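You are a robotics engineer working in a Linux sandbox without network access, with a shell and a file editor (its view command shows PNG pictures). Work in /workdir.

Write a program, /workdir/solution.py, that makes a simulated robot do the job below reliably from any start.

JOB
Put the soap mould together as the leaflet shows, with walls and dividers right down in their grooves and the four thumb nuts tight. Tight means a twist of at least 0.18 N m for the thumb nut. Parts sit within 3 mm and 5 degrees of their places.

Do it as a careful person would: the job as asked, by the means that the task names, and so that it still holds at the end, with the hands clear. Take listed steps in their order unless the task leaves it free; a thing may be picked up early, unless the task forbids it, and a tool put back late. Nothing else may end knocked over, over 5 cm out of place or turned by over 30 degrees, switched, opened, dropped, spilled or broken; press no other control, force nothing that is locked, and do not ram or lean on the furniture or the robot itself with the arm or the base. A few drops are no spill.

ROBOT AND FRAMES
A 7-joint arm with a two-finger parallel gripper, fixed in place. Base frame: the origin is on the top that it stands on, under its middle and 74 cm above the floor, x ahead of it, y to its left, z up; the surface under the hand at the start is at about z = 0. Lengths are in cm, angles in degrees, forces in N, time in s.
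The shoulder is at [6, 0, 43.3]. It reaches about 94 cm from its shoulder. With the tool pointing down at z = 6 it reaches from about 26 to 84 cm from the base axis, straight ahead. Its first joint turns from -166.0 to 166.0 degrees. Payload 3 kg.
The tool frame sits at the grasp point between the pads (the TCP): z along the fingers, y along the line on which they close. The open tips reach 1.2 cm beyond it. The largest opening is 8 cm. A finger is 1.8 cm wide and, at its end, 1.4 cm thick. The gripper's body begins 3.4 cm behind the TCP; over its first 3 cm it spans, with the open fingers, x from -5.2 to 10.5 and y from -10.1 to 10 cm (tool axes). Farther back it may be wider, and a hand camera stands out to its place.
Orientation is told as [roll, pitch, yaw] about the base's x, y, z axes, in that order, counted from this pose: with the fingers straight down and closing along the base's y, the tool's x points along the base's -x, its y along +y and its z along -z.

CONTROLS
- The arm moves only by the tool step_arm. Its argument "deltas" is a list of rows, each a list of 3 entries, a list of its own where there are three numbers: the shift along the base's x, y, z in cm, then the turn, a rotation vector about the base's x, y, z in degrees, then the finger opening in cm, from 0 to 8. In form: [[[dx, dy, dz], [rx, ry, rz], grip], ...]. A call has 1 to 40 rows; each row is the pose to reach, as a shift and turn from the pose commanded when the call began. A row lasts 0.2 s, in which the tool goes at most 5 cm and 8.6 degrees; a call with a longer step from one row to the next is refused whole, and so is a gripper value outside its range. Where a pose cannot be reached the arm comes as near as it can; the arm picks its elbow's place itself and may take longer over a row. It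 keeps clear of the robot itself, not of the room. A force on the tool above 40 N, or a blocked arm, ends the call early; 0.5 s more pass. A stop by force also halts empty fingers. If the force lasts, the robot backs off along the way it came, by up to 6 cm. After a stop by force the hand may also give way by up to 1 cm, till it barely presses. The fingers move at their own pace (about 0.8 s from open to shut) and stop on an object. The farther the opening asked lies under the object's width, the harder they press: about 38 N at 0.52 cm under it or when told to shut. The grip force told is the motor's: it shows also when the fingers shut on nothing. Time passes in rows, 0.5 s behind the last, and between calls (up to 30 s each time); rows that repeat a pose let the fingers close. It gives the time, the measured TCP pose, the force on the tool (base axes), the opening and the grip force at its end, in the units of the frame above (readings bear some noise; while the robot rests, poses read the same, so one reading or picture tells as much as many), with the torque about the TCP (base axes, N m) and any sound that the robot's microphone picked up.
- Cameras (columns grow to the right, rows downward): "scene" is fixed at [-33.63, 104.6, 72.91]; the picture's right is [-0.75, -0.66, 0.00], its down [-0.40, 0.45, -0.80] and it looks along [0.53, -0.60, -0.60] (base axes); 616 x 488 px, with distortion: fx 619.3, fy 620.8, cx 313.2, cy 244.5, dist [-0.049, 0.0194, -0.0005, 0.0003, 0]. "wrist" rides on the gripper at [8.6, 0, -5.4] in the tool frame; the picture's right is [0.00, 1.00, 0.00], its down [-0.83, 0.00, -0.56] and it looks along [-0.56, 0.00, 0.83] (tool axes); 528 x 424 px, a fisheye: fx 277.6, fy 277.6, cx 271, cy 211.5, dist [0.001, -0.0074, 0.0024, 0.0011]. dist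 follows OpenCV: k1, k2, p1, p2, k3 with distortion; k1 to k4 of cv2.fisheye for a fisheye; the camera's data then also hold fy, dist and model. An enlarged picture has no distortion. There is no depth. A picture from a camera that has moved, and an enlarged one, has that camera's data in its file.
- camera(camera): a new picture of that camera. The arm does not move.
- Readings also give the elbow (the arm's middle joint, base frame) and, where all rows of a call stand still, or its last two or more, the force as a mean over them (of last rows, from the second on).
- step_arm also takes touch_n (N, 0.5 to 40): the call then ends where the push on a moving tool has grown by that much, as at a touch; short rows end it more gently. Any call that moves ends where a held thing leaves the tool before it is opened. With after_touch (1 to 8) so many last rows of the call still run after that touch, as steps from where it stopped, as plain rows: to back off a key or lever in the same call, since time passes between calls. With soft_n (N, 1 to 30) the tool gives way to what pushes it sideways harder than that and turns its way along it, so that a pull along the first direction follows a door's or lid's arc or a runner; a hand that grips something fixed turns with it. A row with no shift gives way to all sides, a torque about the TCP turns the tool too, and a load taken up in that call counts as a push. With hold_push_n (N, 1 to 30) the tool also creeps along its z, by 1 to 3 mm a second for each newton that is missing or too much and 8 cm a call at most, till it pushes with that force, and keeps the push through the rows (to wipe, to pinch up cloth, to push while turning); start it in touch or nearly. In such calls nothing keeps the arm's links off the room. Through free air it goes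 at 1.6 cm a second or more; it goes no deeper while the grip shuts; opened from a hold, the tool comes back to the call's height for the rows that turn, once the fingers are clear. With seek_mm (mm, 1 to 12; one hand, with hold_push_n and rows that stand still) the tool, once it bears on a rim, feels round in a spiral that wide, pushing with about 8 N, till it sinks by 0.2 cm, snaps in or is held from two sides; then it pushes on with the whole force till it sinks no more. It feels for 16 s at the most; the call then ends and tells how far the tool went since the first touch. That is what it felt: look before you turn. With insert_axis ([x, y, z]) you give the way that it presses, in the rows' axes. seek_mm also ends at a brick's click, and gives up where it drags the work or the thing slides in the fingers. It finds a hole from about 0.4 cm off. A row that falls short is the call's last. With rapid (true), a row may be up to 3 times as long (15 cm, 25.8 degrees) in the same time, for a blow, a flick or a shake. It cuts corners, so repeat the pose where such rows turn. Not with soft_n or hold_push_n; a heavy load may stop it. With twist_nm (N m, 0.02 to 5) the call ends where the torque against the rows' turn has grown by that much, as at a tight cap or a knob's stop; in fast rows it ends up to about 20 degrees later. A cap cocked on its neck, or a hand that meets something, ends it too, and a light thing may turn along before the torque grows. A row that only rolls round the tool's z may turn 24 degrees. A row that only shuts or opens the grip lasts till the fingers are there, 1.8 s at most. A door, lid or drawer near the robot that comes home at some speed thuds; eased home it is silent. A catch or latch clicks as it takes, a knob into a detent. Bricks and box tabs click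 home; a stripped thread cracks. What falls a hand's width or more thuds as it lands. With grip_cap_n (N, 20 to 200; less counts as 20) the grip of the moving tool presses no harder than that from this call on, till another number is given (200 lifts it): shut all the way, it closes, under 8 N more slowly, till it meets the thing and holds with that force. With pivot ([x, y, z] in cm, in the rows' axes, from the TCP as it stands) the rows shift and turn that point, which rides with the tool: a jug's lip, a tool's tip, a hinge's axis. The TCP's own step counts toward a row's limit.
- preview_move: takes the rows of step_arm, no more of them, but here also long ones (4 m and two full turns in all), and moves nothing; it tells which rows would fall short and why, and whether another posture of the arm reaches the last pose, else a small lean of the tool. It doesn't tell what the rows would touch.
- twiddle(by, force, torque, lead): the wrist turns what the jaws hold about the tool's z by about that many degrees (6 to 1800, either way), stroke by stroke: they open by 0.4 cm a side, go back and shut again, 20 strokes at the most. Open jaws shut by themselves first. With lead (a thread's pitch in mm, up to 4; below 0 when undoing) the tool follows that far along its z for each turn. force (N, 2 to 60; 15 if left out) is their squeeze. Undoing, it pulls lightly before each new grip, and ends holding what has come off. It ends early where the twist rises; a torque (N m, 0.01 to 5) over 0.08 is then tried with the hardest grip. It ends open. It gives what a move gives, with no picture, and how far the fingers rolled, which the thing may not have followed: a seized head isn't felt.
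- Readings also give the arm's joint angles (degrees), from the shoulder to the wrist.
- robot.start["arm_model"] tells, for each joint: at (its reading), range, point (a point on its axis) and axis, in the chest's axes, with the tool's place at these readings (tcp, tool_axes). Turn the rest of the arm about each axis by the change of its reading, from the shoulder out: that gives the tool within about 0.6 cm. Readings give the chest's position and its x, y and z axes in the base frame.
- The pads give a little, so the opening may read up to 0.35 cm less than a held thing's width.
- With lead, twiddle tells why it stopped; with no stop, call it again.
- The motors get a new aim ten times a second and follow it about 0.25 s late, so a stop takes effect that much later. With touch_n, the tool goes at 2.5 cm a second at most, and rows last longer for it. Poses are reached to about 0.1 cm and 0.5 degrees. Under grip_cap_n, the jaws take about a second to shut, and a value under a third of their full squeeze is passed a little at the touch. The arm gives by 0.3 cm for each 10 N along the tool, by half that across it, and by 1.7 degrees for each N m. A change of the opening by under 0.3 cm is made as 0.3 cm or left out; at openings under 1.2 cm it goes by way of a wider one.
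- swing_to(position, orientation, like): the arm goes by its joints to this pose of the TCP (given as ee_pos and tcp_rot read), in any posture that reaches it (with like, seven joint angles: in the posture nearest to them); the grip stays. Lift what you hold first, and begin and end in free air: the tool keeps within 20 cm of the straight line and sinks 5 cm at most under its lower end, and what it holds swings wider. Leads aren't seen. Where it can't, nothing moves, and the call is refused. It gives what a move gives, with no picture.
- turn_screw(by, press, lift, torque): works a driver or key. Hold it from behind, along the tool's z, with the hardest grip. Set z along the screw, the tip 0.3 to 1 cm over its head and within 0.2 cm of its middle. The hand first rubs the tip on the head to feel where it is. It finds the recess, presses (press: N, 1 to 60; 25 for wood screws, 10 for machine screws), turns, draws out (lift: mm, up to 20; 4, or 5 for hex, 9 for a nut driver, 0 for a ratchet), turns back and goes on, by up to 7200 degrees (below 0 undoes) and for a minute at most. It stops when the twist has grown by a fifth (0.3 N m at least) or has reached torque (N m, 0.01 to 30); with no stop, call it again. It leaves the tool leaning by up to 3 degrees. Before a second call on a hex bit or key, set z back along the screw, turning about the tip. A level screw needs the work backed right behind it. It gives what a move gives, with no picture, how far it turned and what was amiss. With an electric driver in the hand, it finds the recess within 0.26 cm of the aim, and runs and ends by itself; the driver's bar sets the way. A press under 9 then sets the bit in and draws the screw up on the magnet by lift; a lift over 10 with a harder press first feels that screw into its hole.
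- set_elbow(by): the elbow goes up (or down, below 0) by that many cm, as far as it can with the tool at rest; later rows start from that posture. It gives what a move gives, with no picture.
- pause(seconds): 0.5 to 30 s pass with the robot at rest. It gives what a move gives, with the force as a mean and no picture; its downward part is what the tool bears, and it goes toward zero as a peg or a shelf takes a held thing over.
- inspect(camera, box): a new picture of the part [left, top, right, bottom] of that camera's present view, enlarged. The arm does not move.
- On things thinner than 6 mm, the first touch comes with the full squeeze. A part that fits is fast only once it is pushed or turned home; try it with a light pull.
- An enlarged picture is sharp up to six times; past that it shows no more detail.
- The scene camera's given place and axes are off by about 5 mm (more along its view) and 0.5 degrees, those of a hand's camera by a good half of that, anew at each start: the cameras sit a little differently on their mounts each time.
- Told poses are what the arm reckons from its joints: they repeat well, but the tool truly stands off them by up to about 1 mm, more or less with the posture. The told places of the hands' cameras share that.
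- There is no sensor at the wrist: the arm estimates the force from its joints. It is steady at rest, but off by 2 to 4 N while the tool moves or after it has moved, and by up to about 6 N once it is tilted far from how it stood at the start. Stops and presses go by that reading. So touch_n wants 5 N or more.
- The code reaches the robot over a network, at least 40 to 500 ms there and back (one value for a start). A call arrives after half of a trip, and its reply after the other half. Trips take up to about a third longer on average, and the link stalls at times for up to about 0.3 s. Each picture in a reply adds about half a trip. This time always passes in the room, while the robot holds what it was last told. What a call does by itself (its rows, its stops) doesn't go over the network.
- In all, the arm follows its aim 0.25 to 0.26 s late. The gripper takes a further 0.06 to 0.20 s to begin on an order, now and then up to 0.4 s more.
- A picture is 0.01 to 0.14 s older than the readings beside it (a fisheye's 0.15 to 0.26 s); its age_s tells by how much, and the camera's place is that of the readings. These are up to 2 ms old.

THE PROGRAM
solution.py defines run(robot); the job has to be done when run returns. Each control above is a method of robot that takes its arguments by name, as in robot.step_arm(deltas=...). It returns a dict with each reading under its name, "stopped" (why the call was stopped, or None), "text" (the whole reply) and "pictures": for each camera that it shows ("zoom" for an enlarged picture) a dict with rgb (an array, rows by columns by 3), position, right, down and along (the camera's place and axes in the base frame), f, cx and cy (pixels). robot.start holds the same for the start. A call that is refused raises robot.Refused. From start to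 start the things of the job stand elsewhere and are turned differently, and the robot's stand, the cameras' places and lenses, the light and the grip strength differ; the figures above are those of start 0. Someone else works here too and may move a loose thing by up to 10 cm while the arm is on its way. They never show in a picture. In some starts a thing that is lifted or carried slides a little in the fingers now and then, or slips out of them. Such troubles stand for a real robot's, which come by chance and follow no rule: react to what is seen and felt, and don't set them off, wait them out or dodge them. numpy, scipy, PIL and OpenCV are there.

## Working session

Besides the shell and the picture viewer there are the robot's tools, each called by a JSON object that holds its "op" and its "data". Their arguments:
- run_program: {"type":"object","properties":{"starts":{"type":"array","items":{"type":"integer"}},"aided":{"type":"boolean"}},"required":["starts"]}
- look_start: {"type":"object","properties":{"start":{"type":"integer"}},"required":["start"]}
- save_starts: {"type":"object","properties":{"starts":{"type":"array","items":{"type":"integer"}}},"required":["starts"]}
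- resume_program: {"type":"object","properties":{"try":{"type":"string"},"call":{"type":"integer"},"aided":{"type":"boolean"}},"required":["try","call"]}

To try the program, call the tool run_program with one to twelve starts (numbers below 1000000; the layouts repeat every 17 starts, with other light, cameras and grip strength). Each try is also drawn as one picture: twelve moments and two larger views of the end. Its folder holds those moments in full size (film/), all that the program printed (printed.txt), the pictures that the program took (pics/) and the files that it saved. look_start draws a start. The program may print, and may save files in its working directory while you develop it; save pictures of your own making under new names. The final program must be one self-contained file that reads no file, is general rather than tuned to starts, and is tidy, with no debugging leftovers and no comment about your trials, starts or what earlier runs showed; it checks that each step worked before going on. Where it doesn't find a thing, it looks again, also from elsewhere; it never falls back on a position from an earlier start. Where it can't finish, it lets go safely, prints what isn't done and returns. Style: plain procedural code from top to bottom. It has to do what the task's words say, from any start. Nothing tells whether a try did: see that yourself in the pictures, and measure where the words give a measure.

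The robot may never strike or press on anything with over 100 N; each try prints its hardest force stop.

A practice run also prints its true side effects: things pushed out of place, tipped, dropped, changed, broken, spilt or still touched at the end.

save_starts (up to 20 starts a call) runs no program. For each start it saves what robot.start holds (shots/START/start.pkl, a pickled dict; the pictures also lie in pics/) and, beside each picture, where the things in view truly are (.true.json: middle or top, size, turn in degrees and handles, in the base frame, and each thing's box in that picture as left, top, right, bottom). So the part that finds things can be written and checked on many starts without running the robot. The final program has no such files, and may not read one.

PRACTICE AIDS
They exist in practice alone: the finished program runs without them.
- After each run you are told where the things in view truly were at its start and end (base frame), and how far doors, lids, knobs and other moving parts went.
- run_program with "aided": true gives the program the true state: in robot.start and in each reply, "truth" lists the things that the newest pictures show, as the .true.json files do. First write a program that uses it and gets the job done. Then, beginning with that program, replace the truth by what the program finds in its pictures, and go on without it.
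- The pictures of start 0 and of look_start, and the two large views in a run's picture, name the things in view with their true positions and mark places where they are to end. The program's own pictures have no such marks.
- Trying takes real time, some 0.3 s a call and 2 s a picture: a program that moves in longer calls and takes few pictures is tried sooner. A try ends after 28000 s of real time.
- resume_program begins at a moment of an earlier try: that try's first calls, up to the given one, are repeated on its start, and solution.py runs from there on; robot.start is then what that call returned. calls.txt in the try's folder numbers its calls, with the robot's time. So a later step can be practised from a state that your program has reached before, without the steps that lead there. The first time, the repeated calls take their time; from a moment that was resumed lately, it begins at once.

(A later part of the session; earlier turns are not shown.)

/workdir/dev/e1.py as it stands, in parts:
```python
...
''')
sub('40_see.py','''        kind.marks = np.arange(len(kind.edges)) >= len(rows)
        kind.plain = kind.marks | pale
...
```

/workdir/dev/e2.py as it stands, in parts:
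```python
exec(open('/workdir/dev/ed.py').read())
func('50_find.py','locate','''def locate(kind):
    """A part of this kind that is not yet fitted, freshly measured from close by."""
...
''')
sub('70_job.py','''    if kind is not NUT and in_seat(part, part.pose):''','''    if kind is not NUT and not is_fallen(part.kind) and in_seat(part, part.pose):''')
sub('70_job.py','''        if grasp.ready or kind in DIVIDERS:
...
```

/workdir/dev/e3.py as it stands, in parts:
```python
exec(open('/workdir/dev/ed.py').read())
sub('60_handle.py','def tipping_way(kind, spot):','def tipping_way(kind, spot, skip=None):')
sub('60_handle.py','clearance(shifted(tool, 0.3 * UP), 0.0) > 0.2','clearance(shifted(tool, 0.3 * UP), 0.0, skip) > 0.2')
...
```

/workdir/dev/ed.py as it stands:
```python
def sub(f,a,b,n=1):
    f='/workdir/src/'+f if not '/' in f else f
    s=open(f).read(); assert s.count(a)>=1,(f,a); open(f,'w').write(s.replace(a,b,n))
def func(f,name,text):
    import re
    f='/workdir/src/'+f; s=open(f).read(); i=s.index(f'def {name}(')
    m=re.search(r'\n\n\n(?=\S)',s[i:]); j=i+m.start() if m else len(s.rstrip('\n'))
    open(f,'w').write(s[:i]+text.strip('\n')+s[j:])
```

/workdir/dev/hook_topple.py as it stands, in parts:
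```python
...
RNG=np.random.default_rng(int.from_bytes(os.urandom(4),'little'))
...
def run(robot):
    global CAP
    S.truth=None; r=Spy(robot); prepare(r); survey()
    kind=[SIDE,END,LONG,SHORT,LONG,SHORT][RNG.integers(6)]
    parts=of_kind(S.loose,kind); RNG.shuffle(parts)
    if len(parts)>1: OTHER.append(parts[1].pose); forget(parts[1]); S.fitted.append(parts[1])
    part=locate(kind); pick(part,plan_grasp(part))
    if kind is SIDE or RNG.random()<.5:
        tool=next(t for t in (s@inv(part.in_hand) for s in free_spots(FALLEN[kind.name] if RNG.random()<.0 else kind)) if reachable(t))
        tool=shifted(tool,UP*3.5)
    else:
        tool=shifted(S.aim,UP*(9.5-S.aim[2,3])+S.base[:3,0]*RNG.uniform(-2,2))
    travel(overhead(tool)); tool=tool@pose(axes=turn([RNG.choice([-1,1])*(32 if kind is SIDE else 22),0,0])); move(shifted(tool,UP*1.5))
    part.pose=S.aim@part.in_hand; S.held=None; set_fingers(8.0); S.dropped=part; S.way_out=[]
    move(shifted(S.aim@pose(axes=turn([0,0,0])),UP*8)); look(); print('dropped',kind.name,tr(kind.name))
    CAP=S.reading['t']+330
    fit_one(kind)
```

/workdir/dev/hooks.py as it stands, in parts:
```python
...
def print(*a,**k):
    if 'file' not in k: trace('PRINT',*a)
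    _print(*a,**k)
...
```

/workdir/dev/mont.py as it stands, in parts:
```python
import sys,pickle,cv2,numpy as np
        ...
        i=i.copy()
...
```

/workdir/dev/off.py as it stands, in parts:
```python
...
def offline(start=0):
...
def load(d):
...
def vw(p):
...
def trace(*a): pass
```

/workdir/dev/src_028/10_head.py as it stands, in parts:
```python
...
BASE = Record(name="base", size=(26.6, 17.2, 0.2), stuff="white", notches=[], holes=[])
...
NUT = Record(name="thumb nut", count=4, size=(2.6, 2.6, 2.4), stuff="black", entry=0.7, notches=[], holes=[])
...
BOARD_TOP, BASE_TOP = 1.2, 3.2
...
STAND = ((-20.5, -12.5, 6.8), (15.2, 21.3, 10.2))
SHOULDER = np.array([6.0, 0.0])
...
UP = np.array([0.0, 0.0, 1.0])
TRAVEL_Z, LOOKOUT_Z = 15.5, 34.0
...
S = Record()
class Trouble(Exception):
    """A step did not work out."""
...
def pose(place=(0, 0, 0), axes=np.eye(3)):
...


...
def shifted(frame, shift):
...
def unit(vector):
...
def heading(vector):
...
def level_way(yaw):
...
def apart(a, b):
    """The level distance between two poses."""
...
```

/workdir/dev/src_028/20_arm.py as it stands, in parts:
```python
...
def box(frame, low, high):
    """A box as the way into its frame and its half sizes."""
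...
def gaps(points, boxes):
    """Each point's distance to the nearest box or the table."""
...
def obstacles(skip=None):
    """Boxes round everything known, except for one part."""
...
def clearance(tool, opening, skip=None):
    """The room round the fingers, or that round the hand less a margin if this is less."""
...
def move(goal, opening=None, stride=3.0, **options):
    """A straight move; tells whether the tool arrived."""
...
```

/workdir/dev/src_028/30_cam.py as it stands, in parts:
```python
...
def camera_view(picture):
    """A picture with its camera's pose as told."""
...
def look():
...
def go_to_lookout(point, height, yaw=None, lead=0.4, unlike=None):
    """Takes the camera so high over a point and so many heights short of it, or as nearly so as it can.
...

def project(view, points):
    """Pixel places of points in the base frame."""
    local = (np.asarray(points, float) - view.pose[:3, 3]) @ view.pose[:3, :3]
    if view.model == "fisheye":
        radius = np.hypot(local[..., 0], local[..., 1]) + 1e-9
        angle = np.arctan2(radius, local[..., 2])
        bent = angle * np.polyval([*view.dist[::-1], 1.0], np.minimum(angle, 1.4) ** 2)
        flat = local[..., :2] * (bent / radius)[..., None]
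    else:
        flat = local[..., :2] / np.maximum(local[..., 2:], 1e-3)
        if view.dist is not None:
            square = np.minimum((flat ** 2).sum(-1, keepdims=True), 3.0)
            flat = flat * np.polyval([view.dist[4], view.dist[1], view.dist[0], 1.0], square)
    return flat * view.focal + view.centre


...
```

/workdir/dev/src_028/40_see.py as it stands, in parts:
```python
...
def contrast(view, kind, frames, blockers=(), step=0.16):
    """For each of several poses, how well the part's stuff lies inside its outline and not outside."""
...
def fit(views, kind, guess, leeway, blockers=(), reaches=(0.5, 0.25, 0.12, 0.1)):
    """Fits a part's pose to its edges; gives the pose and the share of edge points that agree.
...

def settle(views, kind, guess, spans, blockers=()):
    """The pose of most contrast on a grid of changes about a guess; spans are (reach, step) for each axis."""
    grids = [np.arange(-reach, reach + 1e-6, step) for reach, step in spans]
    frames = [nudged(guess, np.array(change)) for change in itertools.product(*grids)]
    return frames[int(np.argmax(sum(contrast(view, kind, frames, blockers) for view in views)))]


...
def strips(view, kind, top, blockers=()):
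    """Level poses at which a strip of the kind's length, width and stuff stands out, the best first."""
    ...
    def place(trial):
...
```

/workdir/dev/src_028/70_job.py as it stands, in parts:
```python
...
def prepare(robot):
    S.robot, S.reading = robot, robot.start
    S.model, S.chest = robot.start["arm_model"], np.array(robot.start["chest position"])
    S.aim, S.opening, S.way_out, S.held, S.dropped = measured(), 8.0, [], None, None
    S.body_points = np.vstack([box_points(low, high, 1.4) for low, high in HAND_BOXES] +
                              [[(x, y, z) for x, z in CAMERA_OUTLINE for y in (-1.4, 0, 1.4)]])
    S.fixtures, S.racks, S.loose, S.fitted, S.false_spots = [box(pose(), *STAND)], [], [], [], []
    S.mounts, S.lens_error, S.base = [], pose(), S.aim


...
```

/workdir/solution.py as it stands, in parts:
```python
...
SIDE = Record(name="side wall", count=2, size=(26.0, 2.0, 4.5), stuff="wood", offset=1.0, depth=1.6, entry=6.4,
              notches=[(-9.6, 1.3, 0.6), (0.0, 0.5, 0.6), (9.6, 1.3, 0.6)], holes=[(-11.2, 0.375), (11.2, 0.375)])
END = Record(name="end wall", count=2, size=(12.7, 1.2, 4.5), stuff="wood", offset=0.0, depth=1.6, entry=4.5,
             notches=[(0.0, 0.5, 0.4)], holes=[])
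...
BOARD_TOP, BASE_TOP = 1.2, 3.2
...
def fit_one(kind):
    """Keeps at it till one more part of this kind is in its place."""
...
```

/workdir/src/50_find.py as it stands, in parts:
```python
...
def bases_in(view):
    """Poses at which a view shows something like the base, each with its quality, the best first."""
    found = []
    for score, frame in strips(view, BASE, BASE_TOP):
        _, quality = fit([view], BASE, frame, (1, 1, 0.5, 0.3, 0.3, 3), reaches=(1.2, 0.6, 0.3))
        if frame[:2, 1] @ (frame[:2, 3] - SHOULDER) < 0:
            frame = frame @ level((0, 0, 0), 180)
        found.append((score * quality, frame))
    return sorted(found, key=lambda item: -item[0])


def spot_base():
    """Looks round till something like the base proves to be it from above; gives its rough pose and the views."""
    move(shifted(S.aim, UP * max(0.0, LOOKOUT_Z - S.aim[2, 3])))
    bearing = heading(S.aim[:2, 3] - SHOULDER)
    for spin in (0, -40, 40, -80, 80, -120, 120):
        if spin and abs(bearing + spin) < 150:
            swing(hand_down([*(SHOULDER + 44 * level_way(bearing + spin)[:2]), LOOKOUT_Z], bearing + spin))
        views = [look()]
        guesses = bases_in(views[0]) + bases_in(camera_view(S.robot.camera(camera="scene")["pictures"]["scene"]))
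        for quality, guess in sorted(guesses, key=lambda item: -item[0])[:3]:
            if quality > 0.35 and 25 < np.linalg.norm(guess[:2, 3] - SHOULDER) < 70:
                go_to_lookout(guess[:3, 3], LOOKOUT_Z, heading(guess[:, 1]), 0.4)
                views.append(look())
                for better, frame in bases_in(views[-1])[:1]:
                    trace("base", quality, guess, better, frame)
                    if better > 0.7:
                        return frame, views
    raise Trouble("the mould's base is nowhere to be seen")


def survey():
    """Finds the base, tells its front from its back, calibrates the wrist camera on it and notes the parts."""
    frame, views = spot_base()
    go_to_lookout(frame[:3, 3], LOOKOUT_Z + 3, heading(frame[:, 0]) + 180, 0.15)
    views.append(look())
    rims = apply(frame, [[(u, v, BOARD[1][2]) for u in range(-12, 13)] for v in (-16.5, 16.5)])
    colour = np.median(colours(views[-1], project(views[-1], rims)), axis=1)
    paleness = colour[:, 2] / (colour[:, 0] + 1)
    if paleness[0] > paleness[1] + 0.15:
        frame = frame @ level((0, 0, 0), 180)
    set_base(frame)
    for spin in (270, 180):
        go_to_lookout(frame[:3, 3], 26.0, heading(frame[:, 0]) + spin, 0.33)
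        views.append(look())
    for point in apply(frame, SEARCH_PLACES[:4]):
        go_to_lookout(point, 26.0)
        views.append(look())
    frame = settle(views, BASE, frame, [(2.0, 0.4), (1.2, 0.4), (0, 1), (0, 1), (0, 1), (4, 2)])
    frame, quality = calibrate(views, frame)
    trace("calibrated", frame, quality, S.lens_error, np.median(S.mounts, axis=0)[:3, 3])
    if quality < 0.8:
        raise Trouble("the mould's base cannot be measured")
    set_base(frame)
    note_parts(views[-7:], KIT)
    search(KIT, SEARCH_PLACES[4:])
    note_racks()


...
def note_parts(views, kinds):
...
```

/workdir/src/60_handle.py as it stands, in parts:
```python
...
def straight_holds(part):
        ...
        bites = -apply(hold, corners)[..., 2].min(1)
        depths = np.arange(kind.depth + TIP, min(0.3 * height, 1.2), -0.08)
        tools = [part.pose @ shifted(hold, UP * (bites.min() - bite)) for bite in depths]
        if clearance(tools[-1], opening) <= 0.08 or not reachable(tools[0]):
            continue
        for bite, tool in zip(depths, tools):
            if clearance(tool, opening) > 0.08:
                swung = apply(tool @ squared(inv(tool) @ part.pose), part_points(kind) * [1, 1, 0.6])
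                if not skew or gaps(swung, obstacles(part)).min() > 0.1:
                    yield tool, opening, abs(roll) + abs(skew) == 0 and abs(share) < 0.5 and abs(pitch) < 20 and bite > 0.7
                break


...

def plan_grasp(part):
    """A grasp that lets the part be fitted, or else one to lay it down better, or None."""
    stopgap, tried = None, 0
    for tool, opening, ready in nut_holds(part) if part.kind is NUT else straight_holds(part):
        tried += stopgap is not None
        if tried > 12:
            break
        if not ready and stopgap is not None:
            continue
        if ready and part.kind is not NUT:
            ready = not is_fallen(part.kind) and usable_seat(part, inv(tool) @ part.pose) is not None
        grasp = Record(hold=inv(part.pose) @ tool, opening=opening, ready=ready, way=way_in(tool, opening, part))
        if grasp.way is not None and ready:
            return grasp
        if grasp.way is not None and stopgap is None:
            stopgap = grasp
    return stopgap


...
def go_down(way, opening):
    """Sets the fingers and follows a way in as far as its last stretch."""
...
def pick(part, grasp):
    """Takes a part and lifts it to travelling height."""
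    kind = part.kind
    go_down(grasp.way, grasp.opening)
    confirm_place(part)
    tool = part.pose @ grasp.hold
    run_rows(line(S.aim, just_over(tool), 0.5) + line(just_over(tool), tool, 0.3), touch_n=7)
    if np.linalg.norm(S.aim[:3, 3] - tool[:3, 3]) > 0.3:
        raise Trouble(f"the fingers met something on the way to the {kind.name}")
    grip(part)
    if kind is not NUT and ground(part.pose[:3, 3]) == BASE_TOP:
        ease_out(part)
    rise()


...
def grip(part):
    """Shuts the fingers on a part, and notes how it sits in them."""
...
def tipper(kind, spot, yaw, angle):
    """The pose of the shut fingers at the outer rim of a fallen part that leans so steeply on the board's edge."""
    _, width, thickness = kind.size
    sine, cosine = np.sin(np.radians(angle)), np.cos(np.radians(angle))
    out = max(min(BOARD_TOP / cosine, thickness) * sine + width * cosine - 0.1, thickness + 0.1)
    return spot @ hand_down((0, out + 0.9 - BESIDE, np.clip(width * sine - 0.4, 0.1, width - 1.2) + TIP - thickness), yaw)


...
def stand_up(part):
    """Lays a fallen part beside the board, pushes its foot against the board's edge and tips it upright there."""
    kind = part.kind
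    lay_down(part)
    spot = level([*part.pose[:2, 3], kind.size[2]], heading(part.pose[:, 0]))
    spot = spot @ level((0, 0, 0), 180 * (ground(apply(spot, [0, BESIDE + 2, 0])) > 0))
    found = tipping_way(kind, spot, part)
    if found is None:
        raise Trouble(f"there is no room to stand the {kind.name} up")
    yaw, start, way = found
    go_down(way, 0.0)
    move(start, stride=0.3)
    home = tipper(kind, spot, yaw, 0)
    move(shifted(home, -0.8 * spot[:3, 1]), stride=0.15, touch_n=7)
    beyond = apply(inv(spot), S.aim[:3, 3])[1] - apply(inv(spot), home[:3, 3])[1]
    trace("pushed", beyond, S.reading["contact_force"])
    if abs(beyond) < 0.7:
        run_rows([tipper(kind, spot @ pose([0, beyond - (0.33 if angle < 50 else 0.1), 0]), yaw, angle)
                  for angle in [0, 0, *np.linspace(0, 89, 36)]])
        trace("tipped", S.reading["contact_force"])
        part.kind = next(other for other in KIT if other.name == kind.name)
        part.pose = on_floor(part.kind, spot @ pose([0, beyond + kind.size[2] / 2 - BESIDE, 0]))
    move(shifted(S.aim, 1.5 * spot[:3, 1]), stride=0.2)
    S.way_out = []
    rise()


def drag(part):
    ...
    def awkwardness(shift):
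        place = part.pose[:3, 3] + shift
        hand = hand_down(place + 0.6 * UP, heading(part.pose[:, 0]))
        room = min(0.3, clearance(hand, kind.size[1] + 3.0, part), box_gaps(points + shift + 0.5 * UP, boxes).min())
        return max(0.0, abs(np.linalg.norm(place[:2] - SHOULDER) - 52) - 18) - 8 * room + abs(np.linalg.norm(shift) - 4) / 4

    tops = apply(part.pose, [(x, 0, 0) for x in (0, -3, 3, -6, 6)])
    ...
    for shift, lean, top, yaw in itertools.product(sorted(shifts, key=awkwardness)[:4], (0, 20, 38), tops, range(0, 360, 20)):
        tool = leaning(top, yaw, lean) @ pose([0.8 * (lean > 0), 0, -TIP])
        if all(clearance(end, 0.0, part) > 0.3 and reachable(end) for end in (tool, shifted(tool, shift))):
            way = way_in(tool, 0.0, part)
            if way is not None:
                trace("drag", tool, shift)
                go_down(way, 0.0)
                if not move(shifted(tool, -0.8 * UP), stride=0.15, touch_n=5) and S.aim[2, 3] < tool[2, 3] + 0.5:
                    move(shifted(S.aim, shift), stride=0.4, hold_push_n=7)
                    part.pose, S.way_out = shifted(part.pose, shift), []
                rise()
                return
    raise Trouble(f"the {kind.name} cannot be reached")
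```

```bash
cd /workdir; ls runs/029_start10/pics; cat dev/off.py; awk '/dropped/{f=1} f' runs/029_start0/trace.txt | cut -c1-170 | head -16;  awk '/dropped/{f=1} f' runs/029_start8/trace.txt | cut -c1-170 | head -12
```

```text
000_scene.json
000_scene.png
000_wrist.json
000_wrist.png
003_wrist.json
003_wrist.png
004_scene.json
004_scene.png
import sys,glob,pickle,time
sys.path.insert(0,'/workdir/dev')
for f in sorted(glob.glob('/workdir/src/*.py')): exec(compile(open(f).read(),f,'exec'))
from mont import mont
np.set_printoptions(precision=2,suppress=True,legacy='1.25',linewidth=170)
def offline(start=0):
    st=pickle.load(open(f'/workdir/shots/{start}/start.pkl','rb'))
    S.reading,S.chest,S.model=st,np.array(st['chest position']),st['arm_model']
    S.aim,S.opening,S.held=measured(),8.0,None
    S.body_points=np.vstack([box_points(a,b,1.4) for a,b in HAND_BOXES]+[[(x,y,z) for x,z in CAMERA_OUTLINE for y in(-1.4,0,1.4)]])
    S.fixtures,S.loose,S.fitted=[box(pose(),*STAND)],[],[]
    S.lens_error=pose(); S.mounts=[]; S.dropped=None; S.racks=[]; S.mount=pose(LENS,np.array([[0,1,0],[-.8273,0,-.5618],[-.5618,0,.8273]]).T); S.mount[:3,:3]=Rotation.from_matrix(S.mount[:3,:3]).as_matrix()
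    S.balance=np.ones(3,np.float32)
    return st
def load(d):
    f=open(f'/workdir/runs/{d}/log.pkl','rb'); L=[]
    while True:
        try: x=pickle.load(f)
        except Exception: return L
        if isinstance(x,list): return x
        L.append(x)
def vw(p):
    S.reading=p['rep']; return wrist_view(p)
def draw(view,kind,frame,col=(0,255,0),im=None,crop=None,k=3):
    if im is None: im=cv2.resize((255*(view.rgb/255.)**0.6).astype(np.uint8),None,fx=k,fy=k,interpolation=cv2.INTER_CUBIC)
    rows=visible_edges(view,kind,frame,[])
    for q in project(view,apply(frame,rows[:,0])): cv2.circle(im,(int((q[0]+.5)*k),int((q[1]+.5)*k)),1,col,-1)
    return im
def cut(im,view,point,half,k=3):
    c=((project(view,point)+.5)*k).astype(int); im=cv2.copyMakeBorder(im,half,half,half,half,0)
    c=np.clip(c,0,np.array(im.shape[1::-1])-2*half)
    return im[c[1]:c[1]+2*half,c[0]:c[0]+2*half]
def restore(p):
    st=p['state']; K={k.name:k for k in KIT}
    S.lens_error=st['lens']; S.racks=list(st['racks']); set_base(st['base']); S.false_spots=[]
    S.loose=[Record(kind=K[n],pose=f) for n,f in st['loose']]; S.fitted=[Record(kind=K[n],pose=f) for n,f in st['fitted']]
    S.reading=p['rep']; S.aim=p['aim']
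def trace(*a): pass
95 #12 PRINT dropped end wall [([34.5, 13.0, 3.0], 0.0, 90)]
98 #13 located end wall [35.56 16.67  5.7 ][0.  0.  0.5] 0.25 measure_standing
115 #16 located end wall [34.45 12.94  3.59][ -0.2  -0.2 179.8] 0.98 measure_fallen
115 #16 plan ('[0.   0.   0.12][-180.    0. -180.]', False)
123 #17 confirm [ 0.07 -0.01 -0.01][-0.  0. -0.] 0.97
126 #17 PRINT Trying again: the fingers met something on the way to the end wall.
136 #19 located end wall [34.4  12.96  3.56][  0.5   0.1 179.8] 0.97 measure_fallen
136 #19 plan ('[0.   0.   0.12][180.   0. 180.]', False)
145 #20 confirm [ 0.02 -0.01 -0.  ][-0.1 -0.2 -0.1] 0.97
148 #20 PRINT Trying again: the fingers met something on the way to the end wall.
158 #22 located end wall [34.43 12.95  3.6 ][ -0.4   0.  179.8] 0.95 measure_fallen
158 #22 plan ('[-0.    0.    0.12][-180.    0. -180.]', False)
167 #23 confirm [ 0.05 -0.01 -0.02][ 0.  -0.1 -0.1] 0.97
170 #23 PRINT Trying again: the fingers met something on the way to the end wall.
180 #25 located end wall [34.43 12.94  3.55][  0.2  -0.1 179.8] 0.98 measure_fallen
180 #25 plan ('[0.   0.   0.12][180.   0. 180.]', False)
100 #12 PRINT dropped end wall [([34.6, 65.0, 3.3], -180.0, 35)]
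103 #13 located end wall [35.92 61.79  5.7 ][ -0.    0.  178.4] 0.22 measure_standing
117 #16 located end wall [45.71 35.32  0.8 ][-9.   2.1 90.8] 0.56 measure_fallen
127 #18 located end wall [45.97 35.48  1.61][18.3  0.8 89.8] 0.54 measure_fallen
151 #22 located end wall [45.91 32.46  2.11][23.6  0.1 90.2] 0.51 measure_fallen
161 #24 located end wall [45.77 32.53  0.97][-11.8  -1.8  90.5] 0.62 measure_fallen
176 #27 located end wall [46.03 39.71  1.65][21.4  1.6 89.8] 0.55 measure_fallen
190 #29 located end wall [45.76 39.95  0.94][-9.  -0.1 90.1] 0.56 measure_fallen
190 #29 PRINT Trying again: no end wall is to be found.
206 #32 located end wall [45.89 30.61  1.73][ -9.6 -21.9  86.3] 0.52 measure_fallen
217 #34 located end wall [46.02 32.27  1.22][15.1 -0.2 90.2] 0.54 measure_fallen
232 #37 located end wall [46.01 41.33  1.41][17.3  1.7 89.6] 0.50 measure_fallen
```

```bash
cd /workdir; cat > /tmp/t.py <<'EOF'
exec(open('/workdir/dev/off.py').read())
import json
from PIL import Image
offline(10)
def pic(n):
    d=json.load(open(f'/workdir/runs/029_start10/pics/{n}.json')); d['rgb']=np.array(Image.open(f'/workdir/runs/029_start10/pics/{n}.png').convert('RGB')); return d
L=load('029_start10'); v=vw(L[0])
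print([(round(q,2),f[:3,3].round(1),round(heading(f[:,0]))) for q,f in bases_in(v)],[(s,f[:3,3]) for s,f in strips(v,BASE,BASE_TOP)])
p=pic('004_scene'); print({k:p[k] for k in p if k!='rgb'})
s=camera_view(p)
print([(round(q,2),f[:3,3].round(1),round(heading(f[:,0]))) for q,f in bases_in(s)],[(s,f[:3,3]) for s,f in strips(s,BASE,BASE_TOP)])
a=np.zeros((488,616+528,3),np.uint8); a[:p['rgb'].shape[0],:p['rgb'].shape[1]]=p['rgb'][:488,:616]; a[:424,616:]=L[0]['rgb'][:424,:528]; cv2.imwrite('/tmp/a.png',a[...,::-1])
EOF
python3 /tmp/t.py
```

```text
[(0.18, array([36.3, 35. ,  3.2]), -100), (0.14, array([ 65.5, -19.6,   3.2]), -40), (0.13, array([57.8, 31.9,  3.2]), -80)] [(1.0, array([36.27, 35.  ,  3.2 ])), (0.6061168313026428, array([ 65.46, -19.63,   3.2 ])), (0.5906367897987366, array([57.75, 31.87,  3.2 ]))]
{'position': [-49.83, 124.48, 84.07], 'right': [-0.7441, -0.6681, 0.0], 'down': [-0.3599, 0.4009, -0.8425], 'along': [0.5628, -0.6269, -0.5387], 'f': 623.4, 'cx': 313.2, 'cy': 244.5, 'fy': 624.8, 'dist': [-0.049, 0.0194, -0.0005, 0.0003, 0], 'model': 'radial', 'age_s': 0.026}
[(0.58, array([-29.4,  22.7,   3.2]), 104), (0.23, array([-0.3, -4.7,  3.2]), 104), (0.22, array([38.2, 31.8,  3.2]), -100)] [(1.0, array([38.16, 31.79,  3.2 ])), (0.998451828956604, array([-0.29, -4.72,  3.2 ])), (0.990285336971283, array([-29.38,  22.65,   3.2 ]))]
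```

View /tmp/a.png

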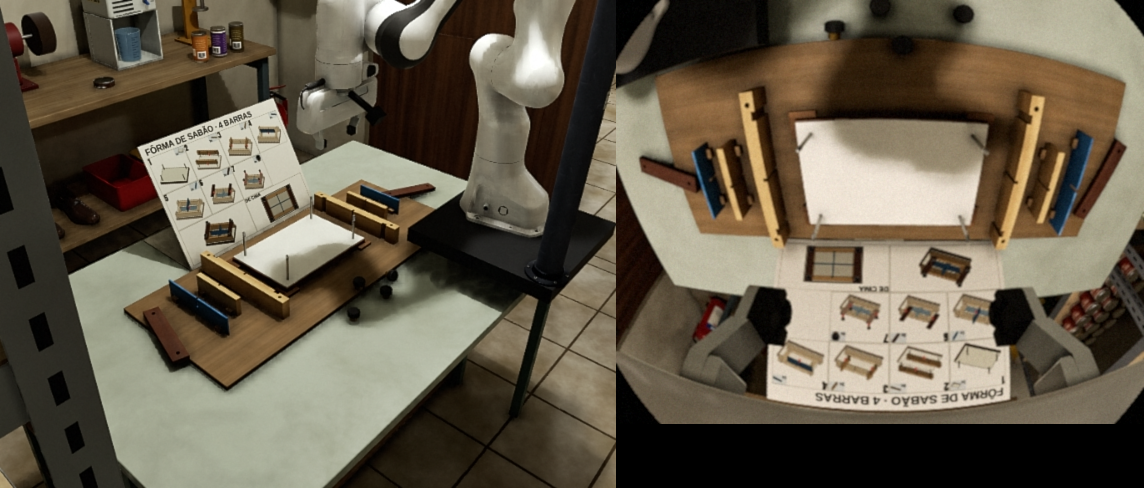

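```bash
cd /workdir; cat > /tmp/e.py <<'EOF'
exec(open('/workdir/dev/ed.py').read())
sub('40_see.py','''def settle(views, kind, guess, spans, blockers=()):''','''def settle(views, kind, guess, spans, blockers=(), blur=0.16):''')
sub('40_see.py','''contrast(view, kind, frames, blockers) for view in views)))]''','''contrast(view, kind, frames, blockers, blur) for view in views)))]''')
sub('50_find.py','''        _, quality = fit([view], BASE, frame, (1, 1, 0.5, 0.3, 0.3, 3), reaches=(1.2, 0.6, 0.3))
''','''        frame = settle([view], BASE, frame, [(3.6, 0.6), (3.6, 0.6), (0, 1), (0, 1), (0, 1), (15, 2.5)], blur=0.6)
        _, quality = fit([view], BASE, frame, (1, 1, 0.5, 0.3, 0.3, 3), reaches=(1.2, 0.6, 0.3))
''')
func('50_find.py','spot_base','''
def spot_base():
    """Looks round till something like the base proves to be it from above; gives its rough pose and the views."""
    move(shifted(S.aim, UP * max(0.0, LOOKOUT_Z - S.aim[2, 3])))
    bearing = heading(S.aim[:2, 3] - SHOULDER)
    for spin in (0, -40, 40, -80, 80, -120, 120):
        if spin and not look_from([*(SHOULDER + 44 * level_way(bearing + spin)[:2]), 0], LOOKOUT_Z, bearing + spin):
            continue
        views = [look()]
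        guesses = bases_in(views[0]) + bases_in(camera_view(S.robot.camera(camera="scene")["pictures"]["scene"]))
        for quality, guess in sorted(guesses, key=lambda item: -item[0])[:3]:
            reach = np.linalg.norm(guess[:2, 3] - SHOULDER)
            if quality > 0.35 and 25 < reach < 70 and look_from(guess[:3, 3], LOOKOUT_Z, heading(guess[:, 1])):
                views.append(look())
                for better, frame in bases_in(views[-1])[:1]:
                    trace("base", quality, guess, better, frame)
                    if better > 0.7:
                        return frame, views
    raise Trouble("the mould's base is nowhere to be seen")
''')
sub('30_cam.py','''def project(view, points):''','''def look_from(point, height, yaw=None):
    """Goes to a lookout that can be done without; tells whether it got there."""
    try:
        go_to_lookout(np.array(point), height, yaw)
    except Trouble:
        return False
    return True


def project(view, points):''')
sub('50_find.py','''        try:
            go_to_lookout(point, 26.0)
        except Trouble:
            continue
        note_parts([look()], kinds)
''','''        if look_from(point, 26.0):
            note_parts([look()], kinds)
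''')
sub('50_find.py','''        go_to_lookout(point, 26.0)
        views.append(look())
''','''        if look_from(point, 26.0):
            views.append(look())
''')
EOF
python3 /tmp/e.py; sed -i 's/look_from(/try_lookout(/g' src/*.py
cat > dev/t3.py <<'EOF'
exec(open('/workdir/dev/off.py').read())
import json,os
from PIL import Image
offline(10)
def pic(d,n):
    x=json.load(open(f'{d}/pics/{n}.json')); x['rgb']=np.array(Image.open(f'{d}/pics/{n}.png').convert('RGB')); return x
for d in sorted(glob.glob('/workdir/runs/02[349]_*'))[int(sys.argv[1])::2]:
    try:
        f=open(d+'/log.pkl','rb'); L=[pickle.load(f)]
        try: L.append(pickle.load(f))
        except Exception: pass
        s=camera_view(pic(d,'004_scene'))
    except Exception as e: continue
    t=time.time(); out=[]
    for v in [s]+[vw(p) for p in L]:
        out.append(' '.join(f'{q:.2f}({f[0,3]:.0f},{f[1,3]:.0f},{heading(f[:,0]):.0f})' for q,f in bases_in(v)[:2]))
    print(os.path.basename(d),' | '.join(out),round(time.time()-t),flush=True)
EOF
(OMP_NUM_THREADS=1 timeout 500 python3 dev/t3.py 0 > /tmp/f1.txt & OMP_NUM_THREADS=1 timeout 500 python3 dev/t3.py 1 > /tmp/f2.txt; wait); cat /tmp/f1.txt /tmp/f2.txt
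```

```text
024_start59 1.00(34,38,-90) 0.95(-26,31,90) | 0.99(34,36,-90) 0.34(79,57,14) | 0.99(34,36,-90) 0.15(79,37,-98) 2
024_start61 1.00(34,37,-90) 0.38(5,40,-87) | 0.47(36,113,52) 0.43(4,37,93) | 0.98(34,35,-90) 0.27(36,64,0) 2
024_start63 1.00(36,34,-90) 0.44(-4,-2,88) | 0.99(35,36,-90) 0.24(60,40,0) | 0.98(34,36,-90) 0.16(78,36,-104) 2
024_start65 1.00(35,36,-90) 0.34(-3,36,87) | 0.99(35,36,-90) 0.25(55,35,-92) | 0.73(34,36,-90) 0.30(67,40,-112) 2
024_start67 1.00(36,40,-90) 0.43(62,46,-27) | 0.28(81,-23,-46) 0.16(66,21,-124) | 0.98(34,41,-90) 0.25(37,69,-1) 2
024_start69 1.00(35,31,-91) 0.37(0,7,2) | 0.30(57,-6,-88) 0.24(83,13,-1) | 0.98(35,31,-92) 0.24(55,31,-89) 2
029_start1 1.00(34,31,-88) 0.33(79,11,-90) | 1.00(34,31,-91) 0.33(59,105,-93) | 0.98(35,32,-90) 0.24(36,60,-1) 2
029_start11 1.00(34,35,-92) 0.69(-34,49,90) | 0.88(34,37,-90) 0.44(3,38,90) | 0.98(34,36,-90) 0.24(56,34,-89) 2
029_start3 1.00(35,36,-91) 0.58(-4,37,88) | 0.99(35,36,-89) 0.18(62,37,-19) | 0.98(35,36,-90) 0.22(96,24,-12) 2
029_start5 1.00(34,41,-90) 0.54(30,-8,178) | 0.98(34,41,-92) 0.43(32,-6,177) | 0.98(34,41,-92) 0.32(34,69,-1) 2
029_start7 1.00(35,42,-90) 0.42(80,7,-90) | 0.82(33,41,-92) 0.30(4,54,88) | 0.98(33,40,-90) 0.18(100,29,-19) 2
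029_start9 0.99(34,41,-91) 0.52(29,-6,176) | 0.35(74,-4,-178) 0.28(87,-29,-43) | 0.99(34,41,-90) 0.24(39,65,2) 2
024_start58 1.00(33,40,-90) 0.29(-14,43,91) | 0.99(34,40,-90) 0.28(34,67,2) | 0.98(34,40,-92) 0.17(61,49,9) 2
024_start60 0.99(35,40,-90) 0.20(95,-26,-90) | 0.98(34,41,-88) 0.48(57,15,-90) | 0.99(34,41,-90) 0.24(56,42,-91) 2
024_start62 0.99(35,36,-90) 0.30(5,48,87) | 0.99(33,36,-92) 0.40(3,47,90) | 0.98(34,36,-92) 0.15(77,32,-98) 2
024_start64 0.95(35,36,-92) 0.35(6,50,86) | 0.50(34,40,-92) 0.16(9,45,53) | 0.99(34,35,-90) 0.23(97,20,-19) 2
024_start66 0.99(35,42,-90) 0.70(-32,24,89) | 0.38(84,-28,-56) 0.37(64,-10,178) | 0.98(35,41,-90) 0.15(79,40,-96) 2
024_start68 0.99(33,43,-90) 0.52(32,-3,-179) | 0.44(57,11,-92) 0.24(81,-34,-44) | 0.98(34,41,-90) 0.23(72,-17,-45) 2
029_start0 1.00(36,40,-90) 0.49(34,-8,-175) | 0.47(58,11,-92) 0.21(62,28,3) | 0.99(35,41,-90) 0.13(78,39,-98) 2
029_start10 1.00(37,33,-90) 0.63(-29,25,104) | 0.99(35,36,-90) 0.23(55,35,-93) 1
029_start2 1.00(35,41,-90) 0.55(31,-9,180) | 0.99(34,41,-91) 0.36(57,9,-90) | 0.98(34,40,-90) 0.24(56,43,-89) 2
029_start4 0.99(35,37,-88) 0.66(34,-10,-180) | 0.59(57,2,-90) 0.22(64,25,-114) | 0.99(35,36,-90) 0.19(61,38,-21) 2
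029_start6 0.99(40,34,0) 0.26(-1,96,-44) | 0.72(38,34,1) 0.22(58,56,-2) | 0.98(40,34,2) 0.22(39,54,-1) 2
029_start8 0.92(34,36,-90) 0.36(15,30,-90) | 0.30(38,114,60) 0.15(12,38,-70) | 0.98(34,36,-90) 0.24(56,37,-90) 2
```

```bash
cd /workdir; cat > /tmp/e.py <<'EOF'
exec(open('/workdir/dev/ed.py').read())
sub('50_find.py','if better > 0.7:','if better > 0.65:')
sub('60_handle.py','''                if not skew or gaps(swung, obstacles(part)).min() > 0.1:
''','''                free = gaps(swung, obstacles(part)).min() > 0.1 if skew else clearance(tool, width + 0.3, part) > -0.05
                if free:
''')
sub('60_handle.py','''def plan_grasp(part):''','''def failures_near(tool):
    """How many grasps have come to nothing at about this pose."""
    return sum(np.linalg.norm(tool[:3, 3] - other[:3, 3]) < 0.8 and abs(tool[:3, 1] @ other[:3, 1]) > 0.98
               for other in S.failed_grasps)


def plan_grasp(part):''')
sub('60_handle.py','''        tried += stopgap is not None
''','''        if failures_near(tool) > 1:
            continue
        tried += stopgap is not None
''')
sub('60_handle.py','''    tool = part.pose @ grasp.hold
    run_rows''','''    tool = part.pose @ grasp.hold
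    S.failed_grasps.append(tool)
    run_rows''')
sub('60_handle.py','''    grip(part)
    if kind is not NUT and ground''','''    grip(part)
    S.failed_grasps.pop()
    if kind is not NUT and ground''')
sub('60_handle.py','''        return max(0.0, abs(np.linalg.norm(place[:2] - SHOULDER) - 52) - 18) - 8 * room + abs(np.linalg.norm(shift) - 4) / 4
''','''        tried = sum(apart(part.pose, start) < 1.5 and unit(shift) @ unit(way) > 0.8 for start, way in S.drags)
        reach = abs(np.linalg.norm(place[:2] - SHOULDER) - 52)
        return max(0.0, reach - 18) - 8 * room + abs(np.linalg.norm(shift) - 4) / 4 + 6 * tried
''')
sub('60_handle.py','''                go_down(way, 0.0)
                if not move(shifted(tool, -0.8''','''                S.drags.append((part.pose, shift))
                go_down(way, 0.0)
                if not move(shifted(tool, -0.8''')
sub('60_handle.py','stride=0.4, hold_push_n=7)','stride=0.3, hold_push_n=7, touch_n=15)')
sub('70_job.py','''S.loose, S.fitted, S.false_spots = [box(pose(), *STAND)], [], [], [], []
''','''S.loose, S.fitted = [box(pose(), *STAND)], [], [], []
    S.false_spots, S.failed_grasps, S.drags = [], [], []
''')
sub('dev/off.py','S.dropped=None;','S.dropped=None; S.failed_grasps=[]; S.drags=[];')
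EOF
python3 /tmp/e.py; ls runs/029_start7/film; awk '$2>285 && $2<325' runs/029_start7/calls.txt | tr '\n' ' '
```

```text
00_0s.png
01_17s.png
02_66s.png
03_84s.png
04_103s.png
05_136s.png
06_166s.png
07_207s.png
08_253s.png
09_296s.png
10_371s.png
11_424s.png
157 285.4 s step_arm 158 286.8 s step_arm 159 294.1 s swing_to 160 295.8 s step_arm 161 299.5 s step_arm 162 304.9 s step_arm 163 313.2 s step_arm 164 315.7 s step_arm 165 317.5 s step_arm 166 318.8 s step_arm 167 322.1 s swing_to 168 323.4 s pause 169 323.6 s camera 
```

```bash
cd /workdir; cat > /tmp/e.py <<'EOF'
exec(open('/workdir/dev/ed.py').read())
sub('60_handle.py','''    out = max(min(BOARD_TOP / cosine, thickness) * sine + width * cosine - 0.1, thickness + 0.1)
''','''    out = np.clip(min(BOARD_TOP / cosine, thickness) * sine + width * cosine, thickness + 0.2, width) - 0.1
''')
sub('dev/hook_topple.py',"if kind is SIDE or RNG.random()<.5:","if kind in (SIDE,END) or RNG.random()<.5:")
sub('dev/hook_topple.py',"(32 if kind is SIDE else 22)","(45 if kind is SIDE else 28 if kind is END else 22)")
sub('dev/hook_topple.py',"tool=shifted(tool,UP*3.5)","tool=shifted(tool,UP*(6 if kind is SIDE else 3.5))")
sub('dev/hook_topple.py',"CAP=S.reading['t']+330\n    fit_one(kind)","CAP=S.reading['t']+260\n    try: fit_one(kind)\n    except SystemError: print('cap')")
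EOF
python3 /tmp/e.py; cat src/*.py dev/hooks.py dev/hook_topple.py > solution.py; python3 -c "import ast;ast.parse(open('solution.py').read())"
```

```text
(no output)
```

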